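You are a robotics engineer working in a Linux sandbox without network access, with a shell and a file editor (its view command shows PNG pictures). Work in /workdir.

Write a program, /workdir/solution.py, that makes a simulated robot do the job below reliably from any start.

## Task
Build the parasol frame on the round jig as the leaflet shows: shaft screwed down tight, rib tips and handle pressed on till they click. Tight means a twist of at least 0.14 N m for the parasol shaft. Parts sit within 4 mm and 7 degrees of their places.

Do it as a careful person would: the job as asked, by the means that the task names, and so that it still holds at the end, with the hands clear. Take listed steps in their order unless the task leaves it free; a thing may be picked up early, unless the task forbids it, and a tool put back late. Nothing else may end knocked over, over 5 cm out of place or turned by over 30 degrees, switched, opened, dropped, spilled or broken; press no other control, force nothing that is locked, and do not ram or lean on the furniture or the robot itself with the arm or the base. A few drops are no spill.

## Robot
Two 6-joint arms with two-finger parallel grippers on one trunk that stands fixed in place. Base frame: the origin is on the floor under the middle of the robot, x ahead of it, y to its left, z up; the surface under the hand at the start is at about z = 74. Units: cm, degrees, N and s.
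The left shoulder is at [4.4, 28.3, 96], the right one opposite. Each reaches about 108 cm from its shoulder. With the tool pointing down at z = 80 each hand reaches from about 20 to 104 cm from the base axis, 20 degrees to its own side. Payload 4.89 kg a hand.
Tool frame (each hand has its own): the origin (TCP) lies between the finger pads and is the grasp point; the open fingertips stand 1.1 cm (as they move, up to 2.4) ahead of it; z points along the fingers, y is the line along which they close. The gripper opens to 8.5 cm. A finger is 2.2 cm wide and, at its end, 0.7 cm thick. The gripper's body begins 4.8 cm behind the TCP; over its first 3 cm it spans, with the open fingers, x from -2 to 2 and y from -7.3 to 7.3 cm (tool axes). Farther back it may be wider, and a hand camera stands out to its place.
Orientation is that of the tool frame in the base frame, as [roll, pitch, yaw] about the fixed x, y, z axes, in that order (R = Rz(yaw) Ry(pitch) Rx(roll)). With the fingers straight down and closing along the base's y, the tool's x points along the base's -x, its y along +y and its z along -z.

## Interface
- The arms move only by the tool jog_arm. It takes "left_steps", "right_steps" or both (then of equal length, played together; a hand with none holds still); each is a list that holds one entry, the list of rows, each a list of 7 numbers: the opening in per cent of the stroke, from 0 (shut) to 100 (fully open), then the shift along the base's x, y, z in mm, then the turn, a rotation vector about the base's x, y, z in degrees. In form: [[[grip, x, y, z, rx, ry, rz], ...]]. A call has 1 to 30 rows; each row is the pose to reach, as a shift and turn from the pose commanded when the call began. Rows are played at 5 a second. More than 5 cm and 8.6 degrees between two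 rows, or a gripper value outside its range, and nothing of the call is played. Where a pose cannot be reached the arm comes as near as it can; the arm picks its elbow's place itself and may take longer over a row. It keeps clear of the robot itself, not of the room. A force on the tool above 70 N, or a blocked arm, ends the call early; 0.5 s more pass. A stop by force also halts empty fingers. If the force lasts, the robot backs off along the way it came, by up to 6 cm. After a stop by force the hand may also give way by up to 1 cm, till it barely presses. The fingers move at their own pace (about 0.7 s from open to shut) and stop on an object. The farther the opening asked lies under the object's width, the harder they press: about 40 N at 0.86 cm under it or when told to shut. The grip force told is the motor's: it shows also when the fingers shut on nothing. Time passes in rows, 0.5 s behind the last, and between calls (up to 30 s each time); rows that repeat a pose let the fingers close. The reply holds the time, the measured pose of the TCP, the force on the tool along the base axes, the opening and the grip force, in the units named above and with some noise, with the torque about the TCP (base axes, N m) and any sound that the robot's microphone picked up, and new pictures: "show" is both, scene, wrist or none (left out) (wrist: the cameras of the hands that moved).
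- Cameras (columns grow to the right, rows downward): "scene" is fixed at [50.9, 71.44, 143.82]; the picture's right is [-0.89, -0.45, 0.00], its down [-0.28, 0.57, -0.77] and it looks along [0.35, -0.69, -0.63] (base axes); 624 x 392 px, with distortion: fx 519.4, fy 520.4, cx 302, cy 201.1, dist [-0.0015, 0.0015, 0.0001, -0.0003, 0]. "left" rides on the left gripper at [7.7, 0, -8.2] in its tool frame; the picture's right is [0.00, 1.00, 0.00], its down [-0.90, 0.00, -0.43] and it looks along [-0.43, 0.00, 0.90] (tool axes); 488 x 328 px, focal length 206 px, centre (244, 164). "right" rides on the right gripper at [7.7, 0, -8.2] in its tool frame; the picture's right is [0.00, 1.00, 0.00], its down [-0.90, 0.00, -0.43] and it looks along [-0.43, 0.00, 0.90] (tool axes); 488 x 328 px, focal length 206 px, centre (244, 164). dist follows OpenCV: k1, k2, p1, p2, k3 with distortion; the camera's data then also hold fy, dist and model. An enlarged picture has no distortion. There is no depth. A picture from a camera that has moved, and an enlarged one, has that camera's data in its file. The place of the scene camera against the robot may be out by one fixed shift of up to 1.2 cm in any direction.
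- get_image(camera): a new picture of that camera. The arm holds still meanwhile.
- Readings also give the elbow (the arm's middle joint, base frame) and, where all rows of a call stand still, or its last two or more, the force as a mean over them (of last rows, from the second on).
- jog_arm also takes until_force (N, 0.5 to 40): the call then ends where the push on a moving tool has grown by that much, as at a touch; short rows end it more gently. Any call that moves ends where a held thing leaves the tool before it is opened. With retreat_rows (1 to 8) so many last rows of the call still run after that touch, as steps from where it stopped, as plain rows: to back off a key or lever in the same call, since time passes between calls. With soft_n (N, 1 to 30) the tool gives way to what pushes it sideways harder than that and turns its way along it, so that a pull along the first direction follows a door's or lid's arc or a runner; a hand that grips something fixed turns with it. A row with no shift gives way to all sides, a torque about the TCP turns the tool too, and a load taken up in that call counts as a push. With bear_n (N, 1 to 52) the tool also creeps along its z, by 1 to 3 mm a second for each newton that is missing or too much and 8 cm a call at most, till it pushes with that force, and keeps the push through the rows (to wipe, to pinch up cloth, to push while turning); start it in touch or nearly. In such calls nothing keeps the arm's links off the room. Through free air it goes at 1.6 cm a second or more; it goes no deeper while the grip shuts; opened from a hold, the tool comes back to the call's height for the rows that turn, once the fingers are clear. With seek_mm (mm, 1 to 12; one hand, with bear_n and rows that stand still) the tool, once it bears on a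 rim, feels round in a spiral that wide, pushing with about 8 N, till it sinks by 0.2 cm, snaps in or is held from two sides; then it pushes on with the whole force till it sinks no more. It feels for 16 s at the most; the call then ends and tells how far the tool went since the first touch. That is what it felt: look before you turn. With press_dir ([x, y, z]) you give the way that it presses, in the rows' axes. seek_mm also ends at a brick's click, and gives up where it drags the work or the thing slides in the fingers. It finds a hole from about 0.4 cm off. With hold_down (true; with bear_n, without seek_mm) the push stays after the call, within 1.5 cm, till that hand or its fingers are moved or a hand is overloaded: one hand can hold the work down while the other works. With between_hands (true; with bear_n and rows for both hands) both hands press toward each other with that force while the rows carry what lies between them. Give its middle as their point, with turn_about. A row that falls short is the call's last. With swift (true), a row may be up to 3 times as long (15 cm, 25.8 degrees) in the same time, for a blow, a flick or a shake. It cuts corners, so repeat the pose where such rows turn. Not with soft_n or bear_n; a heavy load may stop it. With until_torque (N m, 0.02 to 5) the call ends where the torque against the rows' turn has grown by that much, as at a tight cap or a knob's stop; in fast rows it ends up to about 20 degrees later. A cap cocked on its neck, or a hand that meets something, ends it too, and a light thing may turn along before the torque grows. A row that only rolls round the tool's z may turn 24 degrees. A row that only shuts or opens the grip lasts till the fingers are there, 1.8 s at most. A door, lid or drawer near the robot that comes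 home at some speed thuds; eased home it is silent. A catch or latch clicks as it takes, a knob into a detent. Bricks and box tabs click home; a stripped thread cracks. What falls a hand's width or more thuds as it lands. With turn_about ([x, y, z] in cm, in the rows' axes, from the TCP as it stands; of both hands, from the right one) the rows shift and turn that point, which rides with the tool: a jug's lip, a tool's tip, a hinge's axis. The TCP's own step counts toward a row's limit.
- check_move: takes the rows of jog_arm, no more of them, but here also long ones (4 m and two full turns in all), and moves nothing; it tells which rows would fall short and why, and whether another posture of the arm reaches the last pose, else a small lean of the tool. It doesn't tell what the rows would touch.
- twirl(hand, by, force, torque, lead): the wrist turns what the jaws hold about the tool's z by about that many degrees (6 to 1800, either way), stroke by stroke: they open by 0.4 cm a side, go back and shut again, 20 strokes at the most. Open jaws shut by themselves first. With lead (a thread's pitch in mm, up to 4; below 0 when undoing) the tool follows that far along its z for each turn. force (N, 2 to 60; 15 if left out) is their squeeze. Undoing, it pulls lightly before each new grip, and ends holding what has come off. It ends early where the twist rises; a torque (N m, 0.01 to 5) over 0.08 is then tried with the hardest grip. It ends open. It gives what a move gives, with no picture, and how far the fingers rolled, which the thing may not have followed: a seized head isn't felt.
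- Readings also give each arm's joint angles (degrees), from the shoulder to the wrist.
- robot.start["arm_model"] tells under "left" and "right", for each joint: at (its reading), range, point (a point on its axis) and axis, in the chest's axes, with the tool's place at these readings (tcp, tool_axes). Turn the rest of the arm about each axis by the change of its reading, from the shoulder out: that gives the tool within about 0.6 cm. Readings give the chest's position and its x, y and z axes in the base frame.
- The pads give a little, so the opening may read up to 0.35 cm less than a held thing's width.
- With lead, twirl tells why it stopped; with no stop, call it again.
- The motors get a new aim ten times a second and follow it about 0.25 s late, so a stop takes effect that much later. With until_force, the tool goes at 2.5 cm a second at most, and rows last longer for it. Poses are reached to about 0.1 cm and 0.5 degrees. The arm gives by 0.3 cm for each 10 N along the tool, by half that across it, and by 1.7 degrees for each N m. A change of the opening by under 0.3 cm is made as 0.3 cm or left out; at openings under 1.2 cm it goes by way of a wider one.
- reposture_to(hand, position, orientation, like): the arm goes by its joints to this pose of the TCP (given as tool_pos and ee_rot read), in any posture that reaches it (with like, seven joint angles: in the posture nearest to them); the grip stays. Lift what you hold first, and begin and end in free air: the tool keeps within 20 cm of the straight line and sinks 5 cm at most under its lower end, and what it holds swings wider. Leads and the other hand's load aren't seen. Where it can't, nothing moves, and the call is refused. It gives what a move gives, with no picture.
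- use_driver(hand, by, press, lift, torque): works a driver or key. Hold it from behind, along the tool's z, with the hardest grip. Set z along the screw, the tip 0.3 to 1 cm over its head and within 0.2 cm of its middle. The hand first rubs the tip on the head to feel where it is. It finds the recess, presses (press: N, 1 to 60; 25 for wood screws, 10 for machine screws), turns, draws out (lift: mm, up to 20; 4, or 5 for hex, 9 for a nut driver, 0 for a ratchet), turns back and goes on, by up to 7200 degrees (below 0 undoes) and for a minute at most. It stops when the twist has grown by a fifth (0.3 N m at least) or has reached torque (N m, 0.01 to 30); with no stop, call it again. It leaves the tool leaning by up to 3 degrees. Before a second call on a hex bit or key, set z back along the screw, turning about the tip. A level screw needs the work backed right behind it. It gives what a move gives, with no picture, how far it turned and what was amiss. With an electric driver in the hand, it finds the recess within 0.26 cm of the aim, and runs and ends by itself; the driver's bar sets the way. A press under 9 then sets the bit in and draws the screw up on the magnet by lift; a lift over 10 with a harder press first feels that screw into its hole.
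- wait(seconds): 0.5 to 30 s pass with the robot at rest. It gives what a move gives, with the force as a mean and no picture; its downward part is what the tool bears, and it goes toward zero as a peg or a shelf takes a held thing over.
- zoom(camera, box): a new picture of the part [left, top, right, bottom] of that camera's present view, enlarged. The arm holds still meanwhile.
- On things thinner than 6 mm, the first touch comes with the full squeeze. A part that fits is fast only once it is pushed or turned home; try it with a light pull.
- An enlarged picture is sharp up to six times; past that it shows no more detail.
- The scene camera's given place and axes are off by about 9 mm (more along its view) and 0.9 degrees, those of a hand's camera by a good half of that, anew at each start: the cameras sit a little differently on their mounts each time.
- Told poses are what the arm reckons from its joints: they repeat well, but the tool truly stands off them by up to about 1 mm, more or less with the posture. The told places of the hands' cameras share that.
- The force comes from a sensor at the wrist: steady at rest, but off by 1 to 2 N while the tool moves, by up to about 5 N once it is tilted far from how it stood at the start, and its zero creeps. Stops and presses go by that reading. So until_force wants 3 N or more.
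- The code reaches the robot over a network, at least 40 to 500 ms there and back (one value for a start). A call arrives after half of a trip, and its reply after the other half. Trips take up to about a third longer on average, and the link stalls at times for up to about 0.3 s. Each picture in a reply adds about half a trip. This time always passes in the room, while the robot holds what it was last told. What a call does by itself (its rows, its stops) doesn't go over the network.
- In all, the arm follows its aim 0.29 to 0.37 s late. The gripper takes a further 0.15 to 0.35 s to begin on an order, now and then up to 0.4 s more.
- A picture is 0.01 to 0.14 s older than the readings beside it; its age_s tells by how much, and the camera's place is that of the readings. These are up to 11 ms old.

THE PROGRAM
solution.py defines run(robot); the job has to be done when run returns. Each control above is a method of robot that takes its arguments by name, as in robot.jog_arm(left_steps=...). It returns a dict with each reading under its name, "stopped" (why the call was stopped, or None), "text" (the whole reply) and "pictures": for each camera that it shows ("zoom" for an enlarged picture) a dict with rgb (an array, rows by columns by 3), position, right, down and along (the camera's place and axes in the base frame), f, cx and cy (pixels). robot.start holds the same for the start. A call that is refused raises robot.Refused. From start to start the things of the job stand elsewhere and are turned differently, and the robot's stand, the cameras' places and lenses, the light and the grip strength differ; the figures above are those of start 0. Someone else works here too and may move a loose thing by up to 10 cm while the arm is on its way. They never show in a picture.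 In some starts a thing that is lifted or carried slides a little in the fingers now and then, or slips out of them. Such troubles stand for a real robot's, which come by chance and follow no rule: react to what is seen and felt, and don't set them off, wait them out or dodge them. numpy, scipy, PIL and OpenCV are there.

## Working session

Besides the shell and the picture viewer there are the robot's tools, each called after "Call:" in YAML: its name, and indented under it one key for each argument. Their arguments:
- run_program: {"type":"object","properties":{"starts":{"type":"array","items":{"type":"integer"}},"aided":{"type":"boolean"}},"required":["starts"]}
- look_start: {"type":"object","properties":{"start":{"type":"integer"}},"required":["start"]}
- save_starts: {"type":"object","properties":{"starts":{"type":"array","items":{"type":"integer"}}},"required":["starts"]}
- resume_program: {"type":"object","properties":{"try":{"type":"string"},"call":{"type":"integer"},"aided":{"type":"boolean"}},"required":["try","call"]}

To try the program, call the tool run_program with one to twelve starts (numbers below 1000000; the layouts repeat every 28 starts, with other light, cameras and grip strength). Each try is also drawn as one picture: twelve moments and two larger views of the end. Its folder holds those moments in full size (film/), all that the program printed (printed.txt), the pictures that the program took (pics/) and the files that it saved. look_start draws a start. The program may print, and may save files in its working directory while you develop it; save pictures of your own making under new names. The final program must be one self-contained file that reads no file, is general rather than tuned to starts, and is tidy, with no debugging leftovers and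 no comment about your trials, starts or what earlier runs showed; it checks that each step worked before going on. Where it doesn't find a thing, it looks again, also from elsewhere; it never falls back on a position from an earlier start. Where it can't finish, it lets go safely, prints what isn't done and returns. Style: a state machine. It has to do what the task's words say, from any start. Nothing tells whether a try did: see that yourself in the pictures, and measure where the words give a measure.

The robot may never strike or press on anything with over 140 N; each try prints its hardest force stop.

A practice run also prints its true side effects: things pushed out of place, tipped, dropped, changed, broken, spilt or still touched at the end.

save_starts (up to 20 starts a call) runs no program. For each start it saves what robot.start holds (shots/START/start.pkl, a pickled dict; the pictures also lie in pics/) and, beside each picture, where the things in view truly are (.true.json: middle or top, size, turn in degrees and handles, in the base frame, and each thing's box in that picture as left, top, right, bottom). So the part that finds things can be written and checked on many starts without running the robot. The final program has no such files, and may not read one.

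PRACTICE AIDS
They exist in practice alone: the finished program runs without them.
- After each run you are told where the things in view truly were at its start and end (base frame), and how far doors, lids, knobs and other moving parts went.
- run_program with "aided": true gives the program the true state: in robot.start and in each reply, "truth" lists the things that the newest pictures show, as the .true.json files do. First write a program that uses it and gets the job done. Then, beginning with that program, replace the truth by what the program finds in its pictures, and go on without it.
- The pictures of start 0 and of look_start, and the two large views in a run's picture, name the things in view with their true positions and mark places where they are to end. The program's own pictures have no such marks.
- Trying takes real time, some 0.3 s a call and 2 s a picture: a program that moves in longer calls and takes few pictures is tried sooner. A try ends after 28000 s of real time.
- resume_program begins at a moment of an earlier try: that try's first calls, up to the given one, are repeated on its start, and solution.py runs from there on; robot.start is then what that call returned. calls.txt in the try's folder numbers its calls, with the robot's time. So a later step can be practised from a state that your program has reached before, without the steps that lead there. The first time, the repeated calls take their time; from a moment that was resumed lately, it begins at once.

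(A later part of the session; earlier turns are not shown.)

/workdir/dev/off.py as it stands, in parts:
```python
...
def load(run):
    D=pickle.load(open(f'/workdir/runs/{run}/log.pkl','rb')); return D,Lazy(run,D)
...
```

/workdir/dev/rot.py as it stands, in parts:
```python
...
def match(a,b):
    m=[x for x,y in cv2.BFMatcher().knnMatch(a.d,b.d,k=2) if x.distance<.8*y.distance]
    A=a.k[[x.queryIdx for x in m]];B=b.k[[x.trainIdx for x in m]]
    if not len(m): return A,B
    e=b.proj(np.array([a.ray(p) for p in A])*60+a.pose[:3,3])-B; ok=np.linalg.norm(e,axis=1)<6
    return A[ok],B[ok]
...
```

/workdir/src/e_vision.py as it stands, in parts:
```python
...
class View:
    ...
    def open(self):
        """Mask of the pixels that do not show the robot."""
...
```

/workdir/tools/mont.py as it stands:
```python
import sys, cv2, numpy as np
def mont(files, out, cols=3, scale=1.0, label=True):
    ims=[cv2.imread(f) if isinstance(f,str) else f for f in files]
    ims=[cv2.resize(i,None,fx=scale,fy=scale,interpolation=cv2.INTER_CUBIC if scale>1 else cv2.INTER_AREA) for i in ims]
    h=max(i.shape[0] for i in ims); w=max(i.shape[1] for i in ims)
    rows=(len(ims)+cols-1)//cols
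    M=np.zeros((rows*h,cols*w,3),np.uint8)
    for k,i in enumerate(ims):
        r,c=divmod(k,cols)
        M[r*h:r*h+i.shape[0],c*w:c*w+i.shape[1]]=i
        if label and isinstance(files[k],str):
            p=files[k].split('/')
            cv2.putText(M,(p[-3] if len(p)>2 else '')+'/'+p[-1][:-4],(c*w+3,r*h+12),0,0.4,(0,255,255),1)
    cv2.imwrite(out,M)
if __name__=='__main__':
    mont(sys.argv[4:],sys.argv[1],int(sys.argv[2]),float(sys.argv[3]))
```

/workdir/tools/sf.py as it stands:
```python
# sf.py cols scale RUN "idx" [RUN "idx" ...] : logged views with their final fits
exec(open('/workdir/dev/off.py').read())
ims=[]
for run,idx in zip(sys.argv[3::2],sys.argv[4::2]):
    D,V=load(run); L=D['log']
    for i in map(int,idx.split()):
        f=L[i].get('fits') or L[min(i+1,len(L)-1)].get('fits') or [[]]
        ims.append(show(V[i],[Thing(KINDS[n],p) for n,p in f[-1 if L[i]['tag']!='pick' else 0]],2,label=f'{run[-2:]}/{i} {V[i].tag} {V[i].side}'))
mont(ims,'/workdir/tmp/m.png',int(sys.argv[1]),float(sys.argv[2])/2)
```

```bash
cd /workdir && python tools/sf.py 2 1.3 021_start96 "74 75 76 90" && grep -n "^26[01] \|^259 " runs/021_start96/calls.txt | cut -c1-600
```

```text
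259:259 676.8 s jog_arm
260:260 679.4 s jog_arm
261:261 683.1 s jog_arm
```

View /workdir/tmp/m.png

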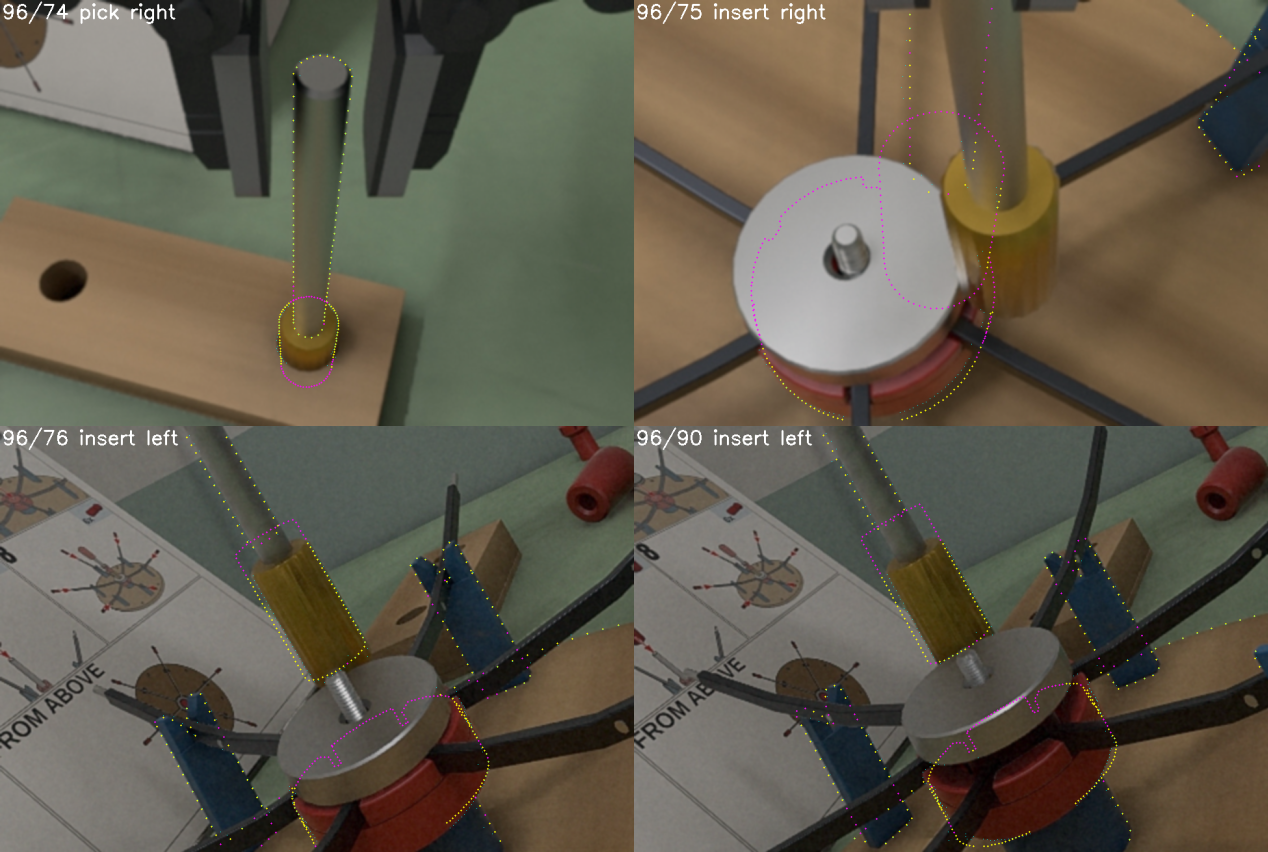

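```bash
cd /workdir && grep -n "passed its limit\|left the tool" runs/021_start88/trace.txt runs/021_start92/trace.txt | grep -v '!!' | cut -c1-120; n=$(grep "passed its" runs/021_start88/trace.txt | head -1 | awk '{print $1}'); tools/tr 021_start88 $((n-12)) $((n+22)) | grep -v 'fit jig'
```

```text
runs/021_start88/trace.txt:260:     179 r 11  [93.53, 2.79, 83.8] F [-11.9, 9.1, 1.8] M [0.13, -0.13, 0.21] w 0.4 40.2  
runs/021_start88/trace.txt:279:     185 r 7  [98.82, -5.2, 85.91] F [0.1, 0.7, 1.0] M [-0.17, 0.1, -0.04] w 0.0 35.7  st
runs/021_start92/trace.txt:335:     240 l 7  [84.64, 42.48, 86.3] F [-0.6, -0.1, -0.3] M [-0.01, -0.07, -0.01] w 0.0 29.
runs/021_start92/trace.txt:401:     294 l 7  [86.11, 42.15, 86.37] F [-0.4, -0.6, -0.5] M [0.07, -0.05, 0.0] w 0.0 29.8 
runs/021_start92/trace.txt:928:     718 r 17  [78.16, -8.07, 89.41] F [-1.2, 0.7, 0.2] M [-0.06, -0.14, -0.02] w 2.11 0.
 167 l 7 [92.24 5.4 84.12] F [.1 -.6 -1.0] w 1.28 .0
 168 zoom left pic 57
 169 zoom right pic 58
 fit rib sup .87 seen 1.70 d [-.15 . -.01 .2 .08 .2 ]
PLAN call 169 t 441.1
 leg right rib w .4 c 1.5 lean 40.0 40.0 [78.67 20.19 75.35] [93.79 -3.21 77.84]
PICK call 169 t 441.1
 170 l 21 [42.04 30.03 105.95] F [-.2 .1 -.4] w 1.28 .0
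 171 r 12 [83.02 11.82 85.41] F [.5 1.5 .3] w 1.28 .1
 172 r 11 [79.11 19.98 81.11] F [1.0 1.5 .0] w 1.28 .1
 173 zoom right pic 59
 fit rib sup .93 seen .81 d [ .16 .03 -.01 .05 -.03 -.06]
 174 r 12 uf [81.56 18.56 77.95] F [.9 1.6 .0] w 1.28 .1
 175 r 3 [81.56 18.57 77.96] F [.8 1.9 .2] w .4 40.1
 176 r 9 uf [81.65 18.6 81.4] F [.7 1.7 -.4] w .4 39.4
INSERT call 176 t 461.4
 177 r 8 [79.16 16.91 83.21] F [1.2 2.3 -.5] w .4 39.7
 178 r 9 [88.99 10.96 90.68] F [.2 2.2 -.2] w .4 39.7
 179 r 11 [93.53 2.79 83.8] F [-11.9 9.1 1.8] w .4 40.2 stopped in row 10 (right hand): the force on the tool passed its limit
 !! the right arm stopped on its way: stopped in row 10 (right hand): the force on the tool passed its limit at 78 N (the readings are from after the 
RECOVER call 179 t 470.1
PLAN call 179 t 470.1
 leg right rib w .4 c .0 lean None 40.0 None [93.79 -3.21 77.84]
INSERT call 179 t 470.1
 180 r 7 [96.37 -1.11 82.62] F [-14.0 16.9 5.1] w .65 42.3
 181 zoom right pic 60
 182 l 20 [87.45 12.91 92.46] F [-.1 -3.6 -1.8] w 1.28 .1
 183 zoom left pic 61
 fit rib sup .35 seen 1.45 d [-. -.06 . .1 -.03 -.4 ]
 fit crown sup .73 seen .82 d [ .01 .04 .01 -.16 .15 .5 ]
 fit rib sup .35 seen 1.52 d [-.09 -.07 .19 .15 3.75 -.44]
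 fit rib sup .59 seen 1.12 d [ .08 -.07 .08 .04 .07 -.09]
 hold d [-.88 -.07 1.41 .03 17.4 -.51]
PLAN call 183 t 477.9
OFFER call 183 t 477.9
 184 l 20 [42.01 30.06 105.97] F [.2 -.5 .0] w 1.28 .1
 185 r 7 [98.82 -5.2 85.91] F [.1 .7 1.0] w .0 35.7 stopped in row 4 (right hand): the held thing left the tool; the comma
 !! the right arm stopped on its way: stopped in row 4 (right hand): the held thing left the tool; the commanded pose is now the measured one
RECOVER call 185 t 493.1
 186 r 3 [98.8 -5.15 85.93] F [-.2 .8 1.0] w 1.01 .0
 187 r 9 uf [98.78 -5.15 88.88] F [-.4 1.0 1.0] w 1.01 .0
SURVEY call 187 t 497.3
 188 r 22 [42.03 -30.04 106.03] F [.3 .3 .7] w 1.01 .0
 189 l 19 [83.44 54.99 88.73] F [-.1 -3.2 -1.6] w 1.28 .1
 190 get_image left pic 62
 191 zoom left pic 63
 192 l 14 [91.72 41.36 94.65] F [.2 -.8 -1.4] w 1.28 .0
 193 get_image left pic 64
 194 zoom left pic 65
 195 l 12 [92.19 36.6 88.17] F [.1 -1.3 -1.5] w 1.28 .0
 196 get_image left pic 66
 197 zoom left pic 67
 198 l 12 [92.8 20.8 94.53] F [.2 -.3 -1.2] w 1.28 .0
 199 get_image left pic 68
 200 zoom left pic 69
 201 l 30 [85.33 5.02 97.47] F [.0 -2.1 -1.2] w 1.28 .1
```

View /workdir/runs/021_start88/film.png

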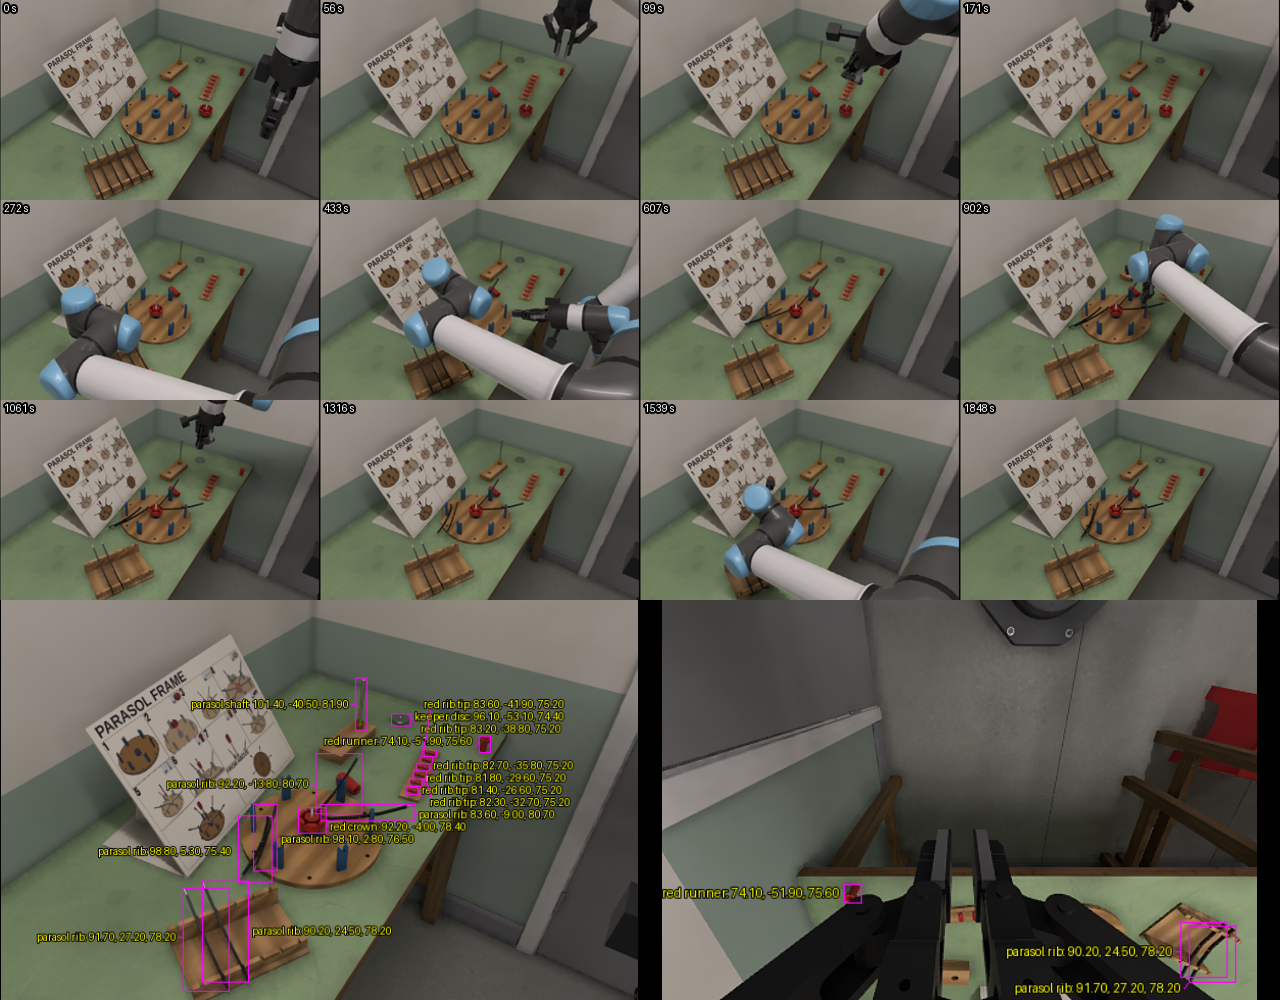

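```bash
cd /workdir && cat > tools/slides.py <<'E'
import sys,glob,re,numpy as np
for r in sorted(sum((glob.glob(f'/workdir/runs/{p}*') for p in sys.argv[1:]),[])):
    try: L=open(r+'/trace.txt').read().split('\n')
    except: continue
    out=[];kind='';first=False;n=0
    for l in L:
        m=re.match(r'  leg \w+ (.*?) w ',l)
        if m: kind=m.group(1)
        if l.startswith('PICK'): first=True;n+=1
        if 'left the tool' in l and '!!' in l or 'has left' in l: out.append('OUT:'+kind); first=False
        if l.startswith('  hold d') and first:
            first=False; d=np.array(l[l.index('[')+1:l.index(']')].split(),float)
            if np.abs(d[:3]).max()>.3 or np.abs(d[3:]).max()>3: out.append(f'{kind}({d[0]:.1f},{d[1]:.1f},{d[2]:.1f};{np.linalg.norm(d[3:]):.0f}°)')
    print(r.split('/')[-1],n,' '.join(out))
E
python tools/slides.py 018 019 020 021
```

```text
018_start1 23 
018_start10 25 
018_start11 5 
018_start12 25 
018_start13 27 
018_start2 3 OUT:crown
018_start3 28 
018_start4 6 
018_start5 23 
018_start6 24 
018_start7 26 
018_start8 24 
019_start28 3 
019_start29 25 rib(0.1,-0.1,-1.0;2°) handle(-0.2,0.0,0.0;3°)
019_start32 26 
019_start33 28 rib(-0.1,-0.0,0.1;4°) OUT:rib rib(1.5,-0.0,-1.0;11°) OUT:rib tip OUT:rib tip rib tip(-0.4,-0.0,-0.1;0°) OUT:rib tip
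019_start36 25 
019_start39 9 rib(-0.4,-0.1,-0.7;5°) rib(0.0,-0.0,0.3;4°) OUT:rib
019_start41 28 rib(-0.5,-0.0,0.4;2°)
020_start56 14 
020_start57 14 
020_start58 15 
020_start59 24 rib(0.0,0.0,0.1;4°) rib(-0.0,-0.0,0.2;3°) rib(0.8,0.1,0.5;7°)
020_start60 15 rib(1.0,2.3,0.5;10°)
020_start61 4 
020_start63 17 crown(-0.1,-0.0,-0.2;6°)
020_start64 10 OUT:rib
020_start65 32 
020_start66 18 OUT:crown rib(-0.2,0.0,0.1;3°) OUT:rib
020_start67 8 
020_start69 31 rib(-0.5,-0.0,0.4;0°)
021_start84 26 
021_start85 24 
021_start86 24 
021_start87 25 
021_start88 11 rib(-0.9,-0.1,1.4;17°) OUT:rib
021_start89 26 OUT:keeper disc OUT:rib tip OUT:rib tip
021_start90 23 rib tip(0.4,0.0,0.0;3°)
021_start91 23 
021_start92 25 OUT:rib OUT:rib rib(0.1,0.1,0.2;3°) handle(0.2,0.0,0.4;0°) OUT:rib tip rib tip(0.6,0.0,0.1;3°)
021_start93 24 rib(-0.1,0.0,0.1;3°) rib(0.1,0.0,0.2;3°) rib tip(0.5,0.0,0.0;1°)
021_start95 24 
021_start96 9 rib(-0.1,-0.0,0.2;4°)
```

```bash
cd /workdir && tools/tr 021_start92 708 720 | grep -v 'fit jig'; grep -n "found\|!!" runs/021_start92/trace.txt | cut -c1-110 | tail -42
```

```text
 708 zoom right pic 167
 fit rib tip sup .95 seen 1.95 d [ . -.1 -.01 .24 -.14 -.11]
PLAN call 708 t 1618.3
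 leg right rib tip w 2.55 c 2.0 lean 1.0 15.0 [ 71.47 -31.61 75.36] [74.5 17.73 74.49]
PICK call 708 t 1618.3
 709 l 28 [42.02 29.99 105.99] F [-.2 -.8 .3] w 3.86 .1
 710 r 17 [72.8 -32.06 81.65] F [-1.1 1.0 .0] w 3.43 .1
 711 zoom right pic 168
 fit rib tip sup .99 seen 1.00 d [ .08 -.03 .04 .01 -1.08 -.01]
 fit rib tip sup .80 seen 1.00 d [-.01 -.01 .04 .01 .59 -.01]
 712 r 11 uf [72.8 -32.05 77.74] F [-1.7 -.1 .4] w 3.43 .1
 713 r 15 uf [72.81 -32.14 77.2] F [-1.2 1.1 .7] w 3.39 .1 stopped in row 13 (right hand): the force on the tool changed by as mu
 714 r 3 [72.81 -32.14 77.3] F [-1.1 .9 .2] w 3.43 .1
 715 r 3 [72.8 -32.15 77.26] F [-.6 .9 .3] w 2.57 17.3
 716 r 9 uf [72.77 -32.19 80.77] F [-1.6 .8 -.7] w 2.57 17.2
SET_DOWN call 716 t 1644.9
 717 r 8 [76.79 -28.96 89.55] F [-1.2 1.0 -.1] w 2.57 17.1
 718 r 17 [78.16 -8.07 89.41] F [-1.2 .7 .2] w 2.11 .0 thud thud stopped in row 8 (right hand): the held thing left the tool; the comma
 !! the right arm stopped on its way: stopped in row 8 (right hand): the held thing left the tool; the commanded pose is now the measured one
RECOVER call 718 t 1649.9
 719 r 3 [78.16 -8.07 89.39] F [-1.0 .2 .2] w 3.04 .0 thud
 720 r 9 uf [77.46 -7.7 92.27] F [-.4 1.0 -.2] w 3.04 .0
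SURVEY call 720 t 1654.3
979:  found rib tip (array([ 72.17, -44.2 ,  75.37]), 'flat', np.float64(89.0))
980:  found rib tip (array([ 72.73, -28.64,  75.39]), 'flat', np.float64(89.0))
981:  found rib tip (array([ 72.3 , -41.1 ,  75.37]), 'flat', np.float64(89.0))
982:  found rib tip None
984:  !! a rib tip is not in sight
1030:  found leaflet None
1031:  found rib tip (array([ 72.37, -37.95,  75.38]), 'flat', np.float64(89.0))
1032:  found rib tip (array([ 72.13, -44.22,  75.33]), 'flat', np.float64(91.0))
1033:  found rib tip (array([ 72.26, -41.05,  75.37]), 'flat', np.float64(89.0))
1034:  found rib tip (array([ 72.76, -28.67,  75.34]), 'flat', np.float64(89.0))
1035:  found rib tip (array([83.68, -0.26, 79.33]), 'stray', np.float64(41.0))
1045:  !! the rib tip is not where it was seen
1095:  found rib tip (array([ 72.14, -44.33,  75.32]), 'flat', np.float64(91.0))
1096:  found rib tip (array([ 72.41, -38.02,  75.34]), 'flat', np.float64(91.0))
1097:  found rib tip (array([ 72.28, -41.13,  75.33]), 'flat', np.float64(89.0))
1098:  found rib tip (array([ 72.82, -28.65,  75.37]), 'flat', np.float64(91.0))
1099:  found rib tip None
1172:  !! a rib tip is not in sight
1219:  found rib tip (array([ 72.29, -41.07,  75.37]), 'flat', np.float64(91.0))
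1220:  found rib tip (array([ 72.14, -44.16,  75.35]), 'flat', np.float64(91.0))
1221:  found rib tip (array([ 72.28, -37.94,  75.37]), 'flat', np.float64(89.0))
1222:  found rib tip None
1224:  !! a rib tip is not in sight
1269:  found rib tip (array([ 72.27, -41.05,  75.32]), 'flat', np.float64(89.0))
1270:  found rib tip (array([ 72.13, -44.2 ,  75.33]), 'flat', np.float64(91.0))
1271:  found rib tip (array([ 72.37, -37.98,  75.31]), 'flat', np.float64(89.0))
1272:  found rib tip None
1341:  !! a rib tip is not in sight
1389:  found rib tip (array([ 72.43, -38.06,  75.33]), 'flat', np.float64(91.0))
1390:  found rib tip (array([ 72.25, -44.21,  75.36]), 'flat', np.float64(91.0))
1391:  found rib tip None
1393:  !! a rib tip is not in sight
1440:  found leaflet None
1441:  found rib tip (array([ 72.33, -37.99,  75.3 ]), 'flat', np.float64(91.0))
1442:  found rib tip (array([ 72.17, -44.28,  75.3 ]), 'flat', np.float64(89.0))
1443:  found rib tip None
1520:  !! the rib tip has not clicked
1563:  !! the rib tip has not clicked
1605:  !! the rib tip has not clicked
1647:  !! the rib tip has not clicked
1692:  !! the rib tip has not clicked
1735:  !! the rib tip has not clicked
```

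```bash
cd /workdir && grep -n -B8 -A3 "no free way" runs/021_start84/trace.txt | cut -c1-150 | grep -v "RECOVER\|PLAN" | head -40; sed -n 1478,1530p runs/021_start92/trace.txt | sed 's/ M \[[^]]*\]//; s/,//g' | cut -c1-130 | grep -v 'fit jig'
```

```text
661-  fit rib tip sup 0.78 seen 1.00 d [ 0.01 -0.02  0.03  0.21  0.72  0.01]
662-     471 l 11 uf [67.76, -24.1, 77.79] F [0.7, 0.3, 0.7] M [-0.02, 0.08, -0.05] w 3.43 0.0  
663-     472 l 3  [67.66, -24.13, 77.8] F [0.8, 0.8, 0.5] M [-0.09, 0.1, -0.07] w 3.43 0.0  
664-     473 l 15 uf [67.68, -24.19, 77.35] F [0.6, 0.6, 1.2] M [-0.11, 0.08, -0.04] w 3.43 0.5  stopped in row 10 (left hand): the force on the tool 
665-     474 l 3  [67.68, -24.19, 77.36] F [1.0, 1.0, 0.6] M [-0.12, 0.13, -0.07] w 3.43 0.1  
666-     475 l 3  [67.69, -24.17, 77.43] F [0.6, 0.7, 0.4] M [-0.09, 0.06, -0.04] w 2.58 18.6  
667-     476 l 9 uf [67.7, -24.16, 80.93] F [0.6, 1.0, 0.4] M [-0.13, 0.06, -0.05] w 2.58 18.5  
668-SET_DOWN call 476 t 1279.2
669:  !! the left arm has no free way to [91. 21. 80.]
672-  leg left rib tip w 2.55 c 0.0 lean None 1.0 None [90.27 21.33 74.44]
673-SET_DOWN call 476 t 1279.2
674:  !! the left arm has no free way to [91. 21. 80.]
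677-  leg left rib tip w 2.55 c 0.0 lean None 1.0 None [90.6  21.9  74.44]
678-SET_DOWN call 476 t 1279.2
679:  !! the left arm has no free way to [91. 21. 80.]
682-  leg left rib tip w 2.55 c 0.0 lean None 1.0 None [90.23 21.   74.44]
683-SET_DOWN call 476 t 1279.2
684:  !! the left arm has no free way to [91. 21. 80.]
687-  leg left rib tip w 2.55 c 0.0 lean None 1.0 None [90.86 22.1  74.44]
688-SET_DOWN call 476 t 1279.2
689:  !! the left arm has no free way to [91. 21. 80.]
692-  leg left rib tip w 2.55 c 0.0 lean None 1.0 None [90.27 20.67 74.44]
693-SET_DOWN call 476 t 1279.2
694:  !! the left arm has no free way to [92. 21. 80.]
697-  leg left rib tip w 2.55 c 0.0 lean None 1.0 None [90.4  20.36 74.44]
698-SET_DOWN call 476 t 1279.2
699:  !! the left arm has no free way to [92. 21. 80.]
702-  leg left rib tip w 2.55 c 0.0 lean None 1.0 None [90.6  20.1  74.44]
  fit rib tip sup 0.97 seen 1.00 d [ 0.03  0.01  0.01  0.06 -0.04  0.  ]
  fit rib tip sup 0.91 seen 1.00 d [-0.02  0.    0.16  0.07 -0.02  0.  ]
     1147 l 11 uf [74.55 19.53 77.04] F [-0.3 -0.5 0.6] w 1.91 0.0  
     1148 l 15 uf [74.51 19.52 76.56] F [-0.4 -0.3 1.9] w 1.91 0.0  stopped in row 11 (left hand): the force on the tool changed b
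     1149 l 3  [74.5 19.52 76.57] F [-0.1 -0.4 1.5] w 1.05 36.8  
     1150 l 9 uf [74.53 19.52 80.1] F [-0.2 -0.3 -0.3] w 1.05 37.0  
INSERT call 1150 t 2625.8
     1151 l 8  [82.21 22.2 85.56] F [-0.2 -0.2 -0.6] w 1.05 37.3  
     1152 l 7  [87.12 21.13 85.57] F [0.0 -0.4 -0.3] w 1.05 37.0  
     1153 zoom left pic 367
     1154 r 8  [46.81 -28.14 108.64] F [-1.4 0.8 0.4] w 3.51 0.1  
     1155 r 17  [75.02 -1.57 90.23] F [-1.5 0.1 0.8] w 3.51 0.1  
     1156 r 10  [68.62 17.09 90.81] F [-2.1 0.0 0.9] w 3.51 0.0  
     1157 zoom right pic 368
  fit rib tip sup 0.80 seen 1.08 d [-0.   -0.03  0.   -0.05 -0.22 -0.01]
  fit crown sup 0.00 seen 0.00 d [-0. -0. -0. -0.  0. -0.]
  fit rib sup 0.60 seen 0.49 d [-0.06 -0.03  0.01  0.36 -0.24 -1.74]
  fit rib tip sup 0.82 seen 1.12 d [-0.01 -0.03  0.   -0.04 -1.47 -0.01]
  fit rib tip sup 0.82 seen 1.12 d [ 0.07  0.03 -0.01  0.03  0.29 -0.01]
  hold d [-0.   -0.03  0.   -0.05 -0.22 -0.01]
     1158 l 3  [87.78 21.04 85.6] F [-0.3 -0.2 -1.0] w 1.05 37.1  
     1159 l 22 uf [87.76 18.92 84.85] F [-0.4 0.1 -0.5] w 1.05 36.6  
PRESS call 1159 t 2647.9
     1160 l 3  [87.76 18.75 84.75] F [-0.3 -0.1 -0.3] w 1.05 36.4  
     1161 l 3  [87.74 18.61 84.75] F [-0.4 0.3 -0.6] w 1.05 36.0  
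     1162 l 3  [87.79 18.55 84.63] F [-0.1 -0.3 -0.5] w 1.05 36.5  
     1163 l 3  [87.7 18.33 84.66] F [-0.2 -0.2 -0.5] w 1.05 36.8  
     1164 l 3  [87.77 18.31 84.53] F [-0.3 0.0 -0.9] w 1.05 37.2  
     1165 l 3  [87.74 18.07 84.57] F [-0.2 0.1 -0.2] w 1.05 37.1  
     1166 l 3  [87.72 17.92 84.47] F [0.0 -0.3 -0.5] w 1.05 36.6  
     1167 l 3  [87.72 17.77 84.36] F [0.0 -0.2 -0.2] w 1.05 37.3  
     1168 l 3  [87.71 17.62 84.37] F [0.1 -0.1 -0.7] w 1.05 36.7  
     1169 l 3  [87.77 17.55 84.27] F [-0.1 -0.1 -0.5] w 1.05 37.3  
     1170 l 3  [87.69 17.39 84.19] F [0.1 0.0 -0.6] w 1.05 37.0  
     1171 zoom left pic 369
     1172 zoom right pic 370
  fit rib tip sup 0.64 seen 1.03 d [ 0.02  0.01 -0.   -0.03 -0.2  -0.01]
  fit rib tip sup 0.65 seen 1.05 d [ 0.06  0.   -0.02 -0.14 -0.82 -0.03]
  fit rib tip sup 0.65 seen 1.03 d [-0.    0.01  0.03 -0.05 -0.11 -0.01]
  hold d [ 0.06  0.   -0.02 -0.14 -0.82 -0.03]
     1173 l 7 uf [87.65 19.27 85.0] F [-0.6 -0.7 -1.0] w 1.05 36.8  
  !! the rib tip has not clicked
RECOVER call 1173 t 2667.1
     1174 l 9 uf [87.65 19.25 87.95] F [-0.1 -0.7 -1.0] w 1.05 36.3  
PLAN call 1174 t 2669.7
  leg left rib tip w 1.0 c 0.0 lean None 13.0 None [87.68 18.26 82.33]
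INSERT call 1174 t 2669.7
     1175 r 8  [62.96 7.97 92.03] F [-1.5 0.2 1.4] w 3.51 0.1  
     1176 r 19  [41.95 -30.01 108.53] F [-0.8 0.9 0.1] w 3.51 0.1  
     1177 r 6  [42.06 -30.09 106.01] F [-1.1 0.7 0.6] w 3.51 0.1  
     1178 l 6  [87.84 21.06 85.69] F [-0.1 -0.4 0.1] w 1.05 37.0  
     1179 zoom left pic 371
```

```bash
cd /workdir && python - <<'E'
exec(open('dev/off.py').read())
D,V=load('021_start92'); L=D['log']; last=None
for i,l in enumerate(L):
    for t in (l.get('truth') or {}).get('things',[]) if isinstance(l.get('truth'),dict) else (l.get('truth') or []):
        c=np.array(t['centre'])
        if t['name']=='parasol rib' and norm(c[:2]-[87.8,10.9])<2.5:
            if last is None or norm(c-last)>.15: print(i,l['call'],l['tag'],c); last=c
E
python tools/sf.py 2 1.2 021_start92 "367 368"
```

```text
73 202 insert [87.2 10.9 82.5]
75 210 check [87.2 10.9 80.7]
152 611 pick [88.6 10.9 80.6]
166 707 check [88.2 10.9 80.6]
373 1197 press [88.4 10.9 80.6]
```

View /workdir/tmp/m.png

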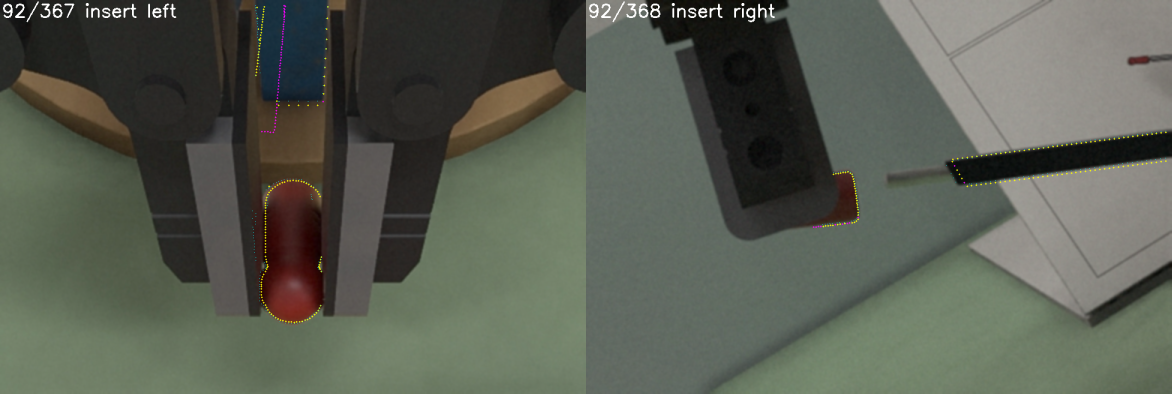

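```bash
cd /workdir && tools/tr 021_start92 556 611 m | grep -v 'fit jig'
```

```text
 556 l 3 [86.45 .66 83.67] F [-3.5 .1 -2.6] M [.07 .19 .04] w 1.99 37.4
 557 l 3 [86.41 .69 83.67] F [-1.9 2.2 -1.6] M [.18 .11 .04] w 1.99 37.1
 558 l 3 [86.41 .79 83.59] F [-2.4 1.4 -1.7] M [.06 .11 .0] w 1.99 37.2
 559 l 3 [86.4 .84 83.59] F [-2.5 2.0 -1.6] M [.09 .17 .01] w 1.99 36.2
 560 l 3 [86.39 .8 83.72] F [-3.0 2.5 -2.1] M [.09 .18 -.01] w 1.99 36.4
 561 l 3 [86.39 .85 83.65] F [-2.8 2.6 -1.4] M [.12 .14 .0] w 1.99 36.9
 562 l 3 [86.37 .97 83.62] F [-.7 2.2 -.5] M [.14 .02 .01] w 1.99 36.7
 563 l 3 [86.36 .95 83.59] F [-.1 3.0 -.8] M [.29 -.03 .08] w 1.99 36.6
 564 l 3 [86.35 .98 83.59] F [-2.0 3.5 -1.8] M [.27 .1 .04] w 1.99 36.5
 565 l 3 [86.35 1.05 83.64] F [-2.4 3.9 -2.2] M [.28 .14 .03] w 1.99 36.8
 566 l 3 [86.37 1.05 83.64] F [-3.9 5.1 -.7] M [.33 .2 .05] w 1.99 37.3
 567 l 3 [86.36 1.16 83.58] F [-3.3 4.3 -.7] M [.28 .12 .04] w 1.99 36.4
 568 l 3 [86.41 1.16 83.58] F [-4.2 3.6 -1.3] M [.34 .16 .09] w 1.99 37.4
 569 l 3 [86.44 1.17 83.61] F [-3.7 5.7 -2.4] M [.34 .29 .02] w 1.99 36.7
 570 l 3 [86.4 1.22 83.61] F [-.6 4.7 -.6] M [.36 .19 .02] w 1.99 37.1
 571 l 3 [86.47 1.28 83.64] F [-2.3 5.1 -2.5] M [.3 .23 .0] w 1.99 36.8
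 572 l 3 [86.45 1.3 83.65] F [-2.5 6.2 -1.3] M [.42 .14 .05] w 1.99 36.4
 573 l 3 [86.5 1.35 83.66] F [-1.7 5.8 -1.2] M [.39 .06 .05] w 1.99 36.9
 574 l 3 [86.5 1.33 83.68] F [-.5 -.3 .9] M [.03 .0 -.01] w 3.78 .0
 575 l 13 [86.43 .39 83.62] F [-.1 -.2 -.1] M [.01 -.02 .0] w 3.78 .1
 576 l 3 [86.4 .46 83.66] F [-1.8 2.1 .5] M [.15 .07 .05] w 1.99 36.9
 577 l 3 [86.44 .56 83.65] F [-2.4 .2 1.2] M [-.03 .05 -.03] w 1.99 36.9
 578 l 3 [86.45 .59 83.66] F [-1.7 -.9 2.9] M [-.05 -.05 .0] w 1.99 36.5
 579 l 3 [86.43 .63 83.67] F [-2.5 .1 2.4] M [-.04 -.06 -.03] w 1.99 36.9
 580 l 3 [86.37 .73 83.66] F [-2.3 .1 3.8] M [-.04 -.04 -.03] w 1.99 36.4
 581 l 3 [86.36 .76 83.67] F [-1.5 -1.0 4.5] M [-.05 -.02 .03] w 1.99 36.9
 582 l 3 [86.38 .78 83.65] F [-2.9 -.6 5.9] M [-.11 -.03 -.01] w 1.99 36.9
 583 l 3 [86.35 .83 83.66] F [-3.0 .1 5.0] M [-.01 .06 .03] w 1.99 36.4
 584 l 3 [86.39 .84 83.68] F [-4.9 .4 6.7] M [-.1 .15 -.01] w 1.99 36.8
 585 l 3 [86.31 .92 83.64] F [-4.9 .7 8.0] M [-.12 .08 -.03] w 1.99 37.4
 586 l 3 [86.35 .95 83.66] F [-5.6 .4 8.3] M [-.01 .1 .06] w 1.99 36.9
 587 l 3 [86.4 1.03 83.66] F [-6.1 1.3 8.9] M [-.01 .1 -.03] w 1.95 36.5
 588 l 3 [86.41 1.07 83.65] F [-5.3 1.0 9.1] M [-.01 .12 .0] w 1.95 36.6
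 589 l 3 [86.37 1.1 83.64] F [-4.6 1.7 9.8] M [-.01 .2 .03] w 1.95 37.0
 590 l 3 [86.36 1.17 83.64] F [-4.1 3.1 11.5] M [.03 .04 .07] w 1.95 35.8
 591 l 3 [86.43 1.2 83.68] F [-4.4 3.7 11.5] M [.06 .03 .07] w 1.95 36.5
 592 l 3 [86.4 1.2 83.68] F [-4.1 4.9 11.3] M [.2 .09 .12] w 1.95 36.4
 593 l 3 [86.45 1.24 83.67] F [-5.5 5.6 12.6] M [.1 .1 .06] w 1.95 36.8
 594 l 3 [86.42 1.35 83.65] F [-4.9 6.3 13.4] M [.21 .05 .16] w 1.95 37.1
 595 l 3 [86.44 1.31 83.67] F [-6.1 7.1 15.0] M [.2 .1 .15] w 1.95 37.0
 596 l 3 [86.46 1.39 83.66] F [-6.8 7.4 14.4] M [.17 .01 .2] w 1.95 37.2
 597 l 3 [86.42 1.44 83.66] F [-.6 -.7 .3] M [.04 -.05 .02] w 3.78 .1
 598 l 13 [86.57 .21 82.85] F [-.1 .4 -.5] M [-.03 -.04 -.06] w 3.78 .2
 599 l 3 [86.52 .41 82.84] F [-4.5 6.4 .2] M [.35 .14 .09] w 1.99 36.8
 600 l 3 [86.44 .54 83.26] F [-4.2 3.0 -5.3] M [.15 .3 .07] w 1.95 37.0
 601 l 3 [86.36 .62 83.36] F [-4.2 3.0 -8.4] M [.08 .22 .13] w 1.95 36.9
 602 l 3 [86.34 .63 83.41] F [-7.4 3.5 -11.4] M [.02 .43 .19] w 1.95 36.4
 603 l 3 [86.35 .7 83.49] F [-8.4 2.7 -14.2] M [.06 .52 .24] w 1.95 37.0
 604 l 3 [86.37 .78 83.56] F [-8.8 2.0 -13.9] M [.07 .48 .27] w 1.95 37.1
 605 l 3 [86.37 .8 83.58] F [.0 -.2 -.6] M [.02 -.05 -.01] w 3.82 .0
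 606 l 3 [86.37 .8 83.58] F [-.1 -.1 -.3] M [.0 -.03 -.02] w 4.72 .1
 607 l 7 [84.1 -.03 87.74] F [-.3 -.1 -.2] M [.0 -.05 -.04] w 4.72 .0
PLAN call 607 t 1387.7
 leg right runner w 2.35 c .0 lean 30.0 31.0 [ 90.49 -36.64 74.03] [87.12 .95 83.92]
PICK call 607 t 1387.7
 608 l 7 [80.84 -.81 91.47] F [.1 .1 -.1] M [-.03 .01 -.03] w 4.72 .0
 609 l 19 [42.05 29.91 105.98] F [-.2 .0 .1] M [.0 -.02 .01] w 4.72 .1
 610 r 19 [88.62 -34.68 81.55] F [-.7 .5 .2] M [-.05 -.06 -.06] w 3.24 .0
 611 zoom right pic 152
 fit runner sup .90 seen 1.00 d [ .01 -. .09 -.01 .02 -. ]
```

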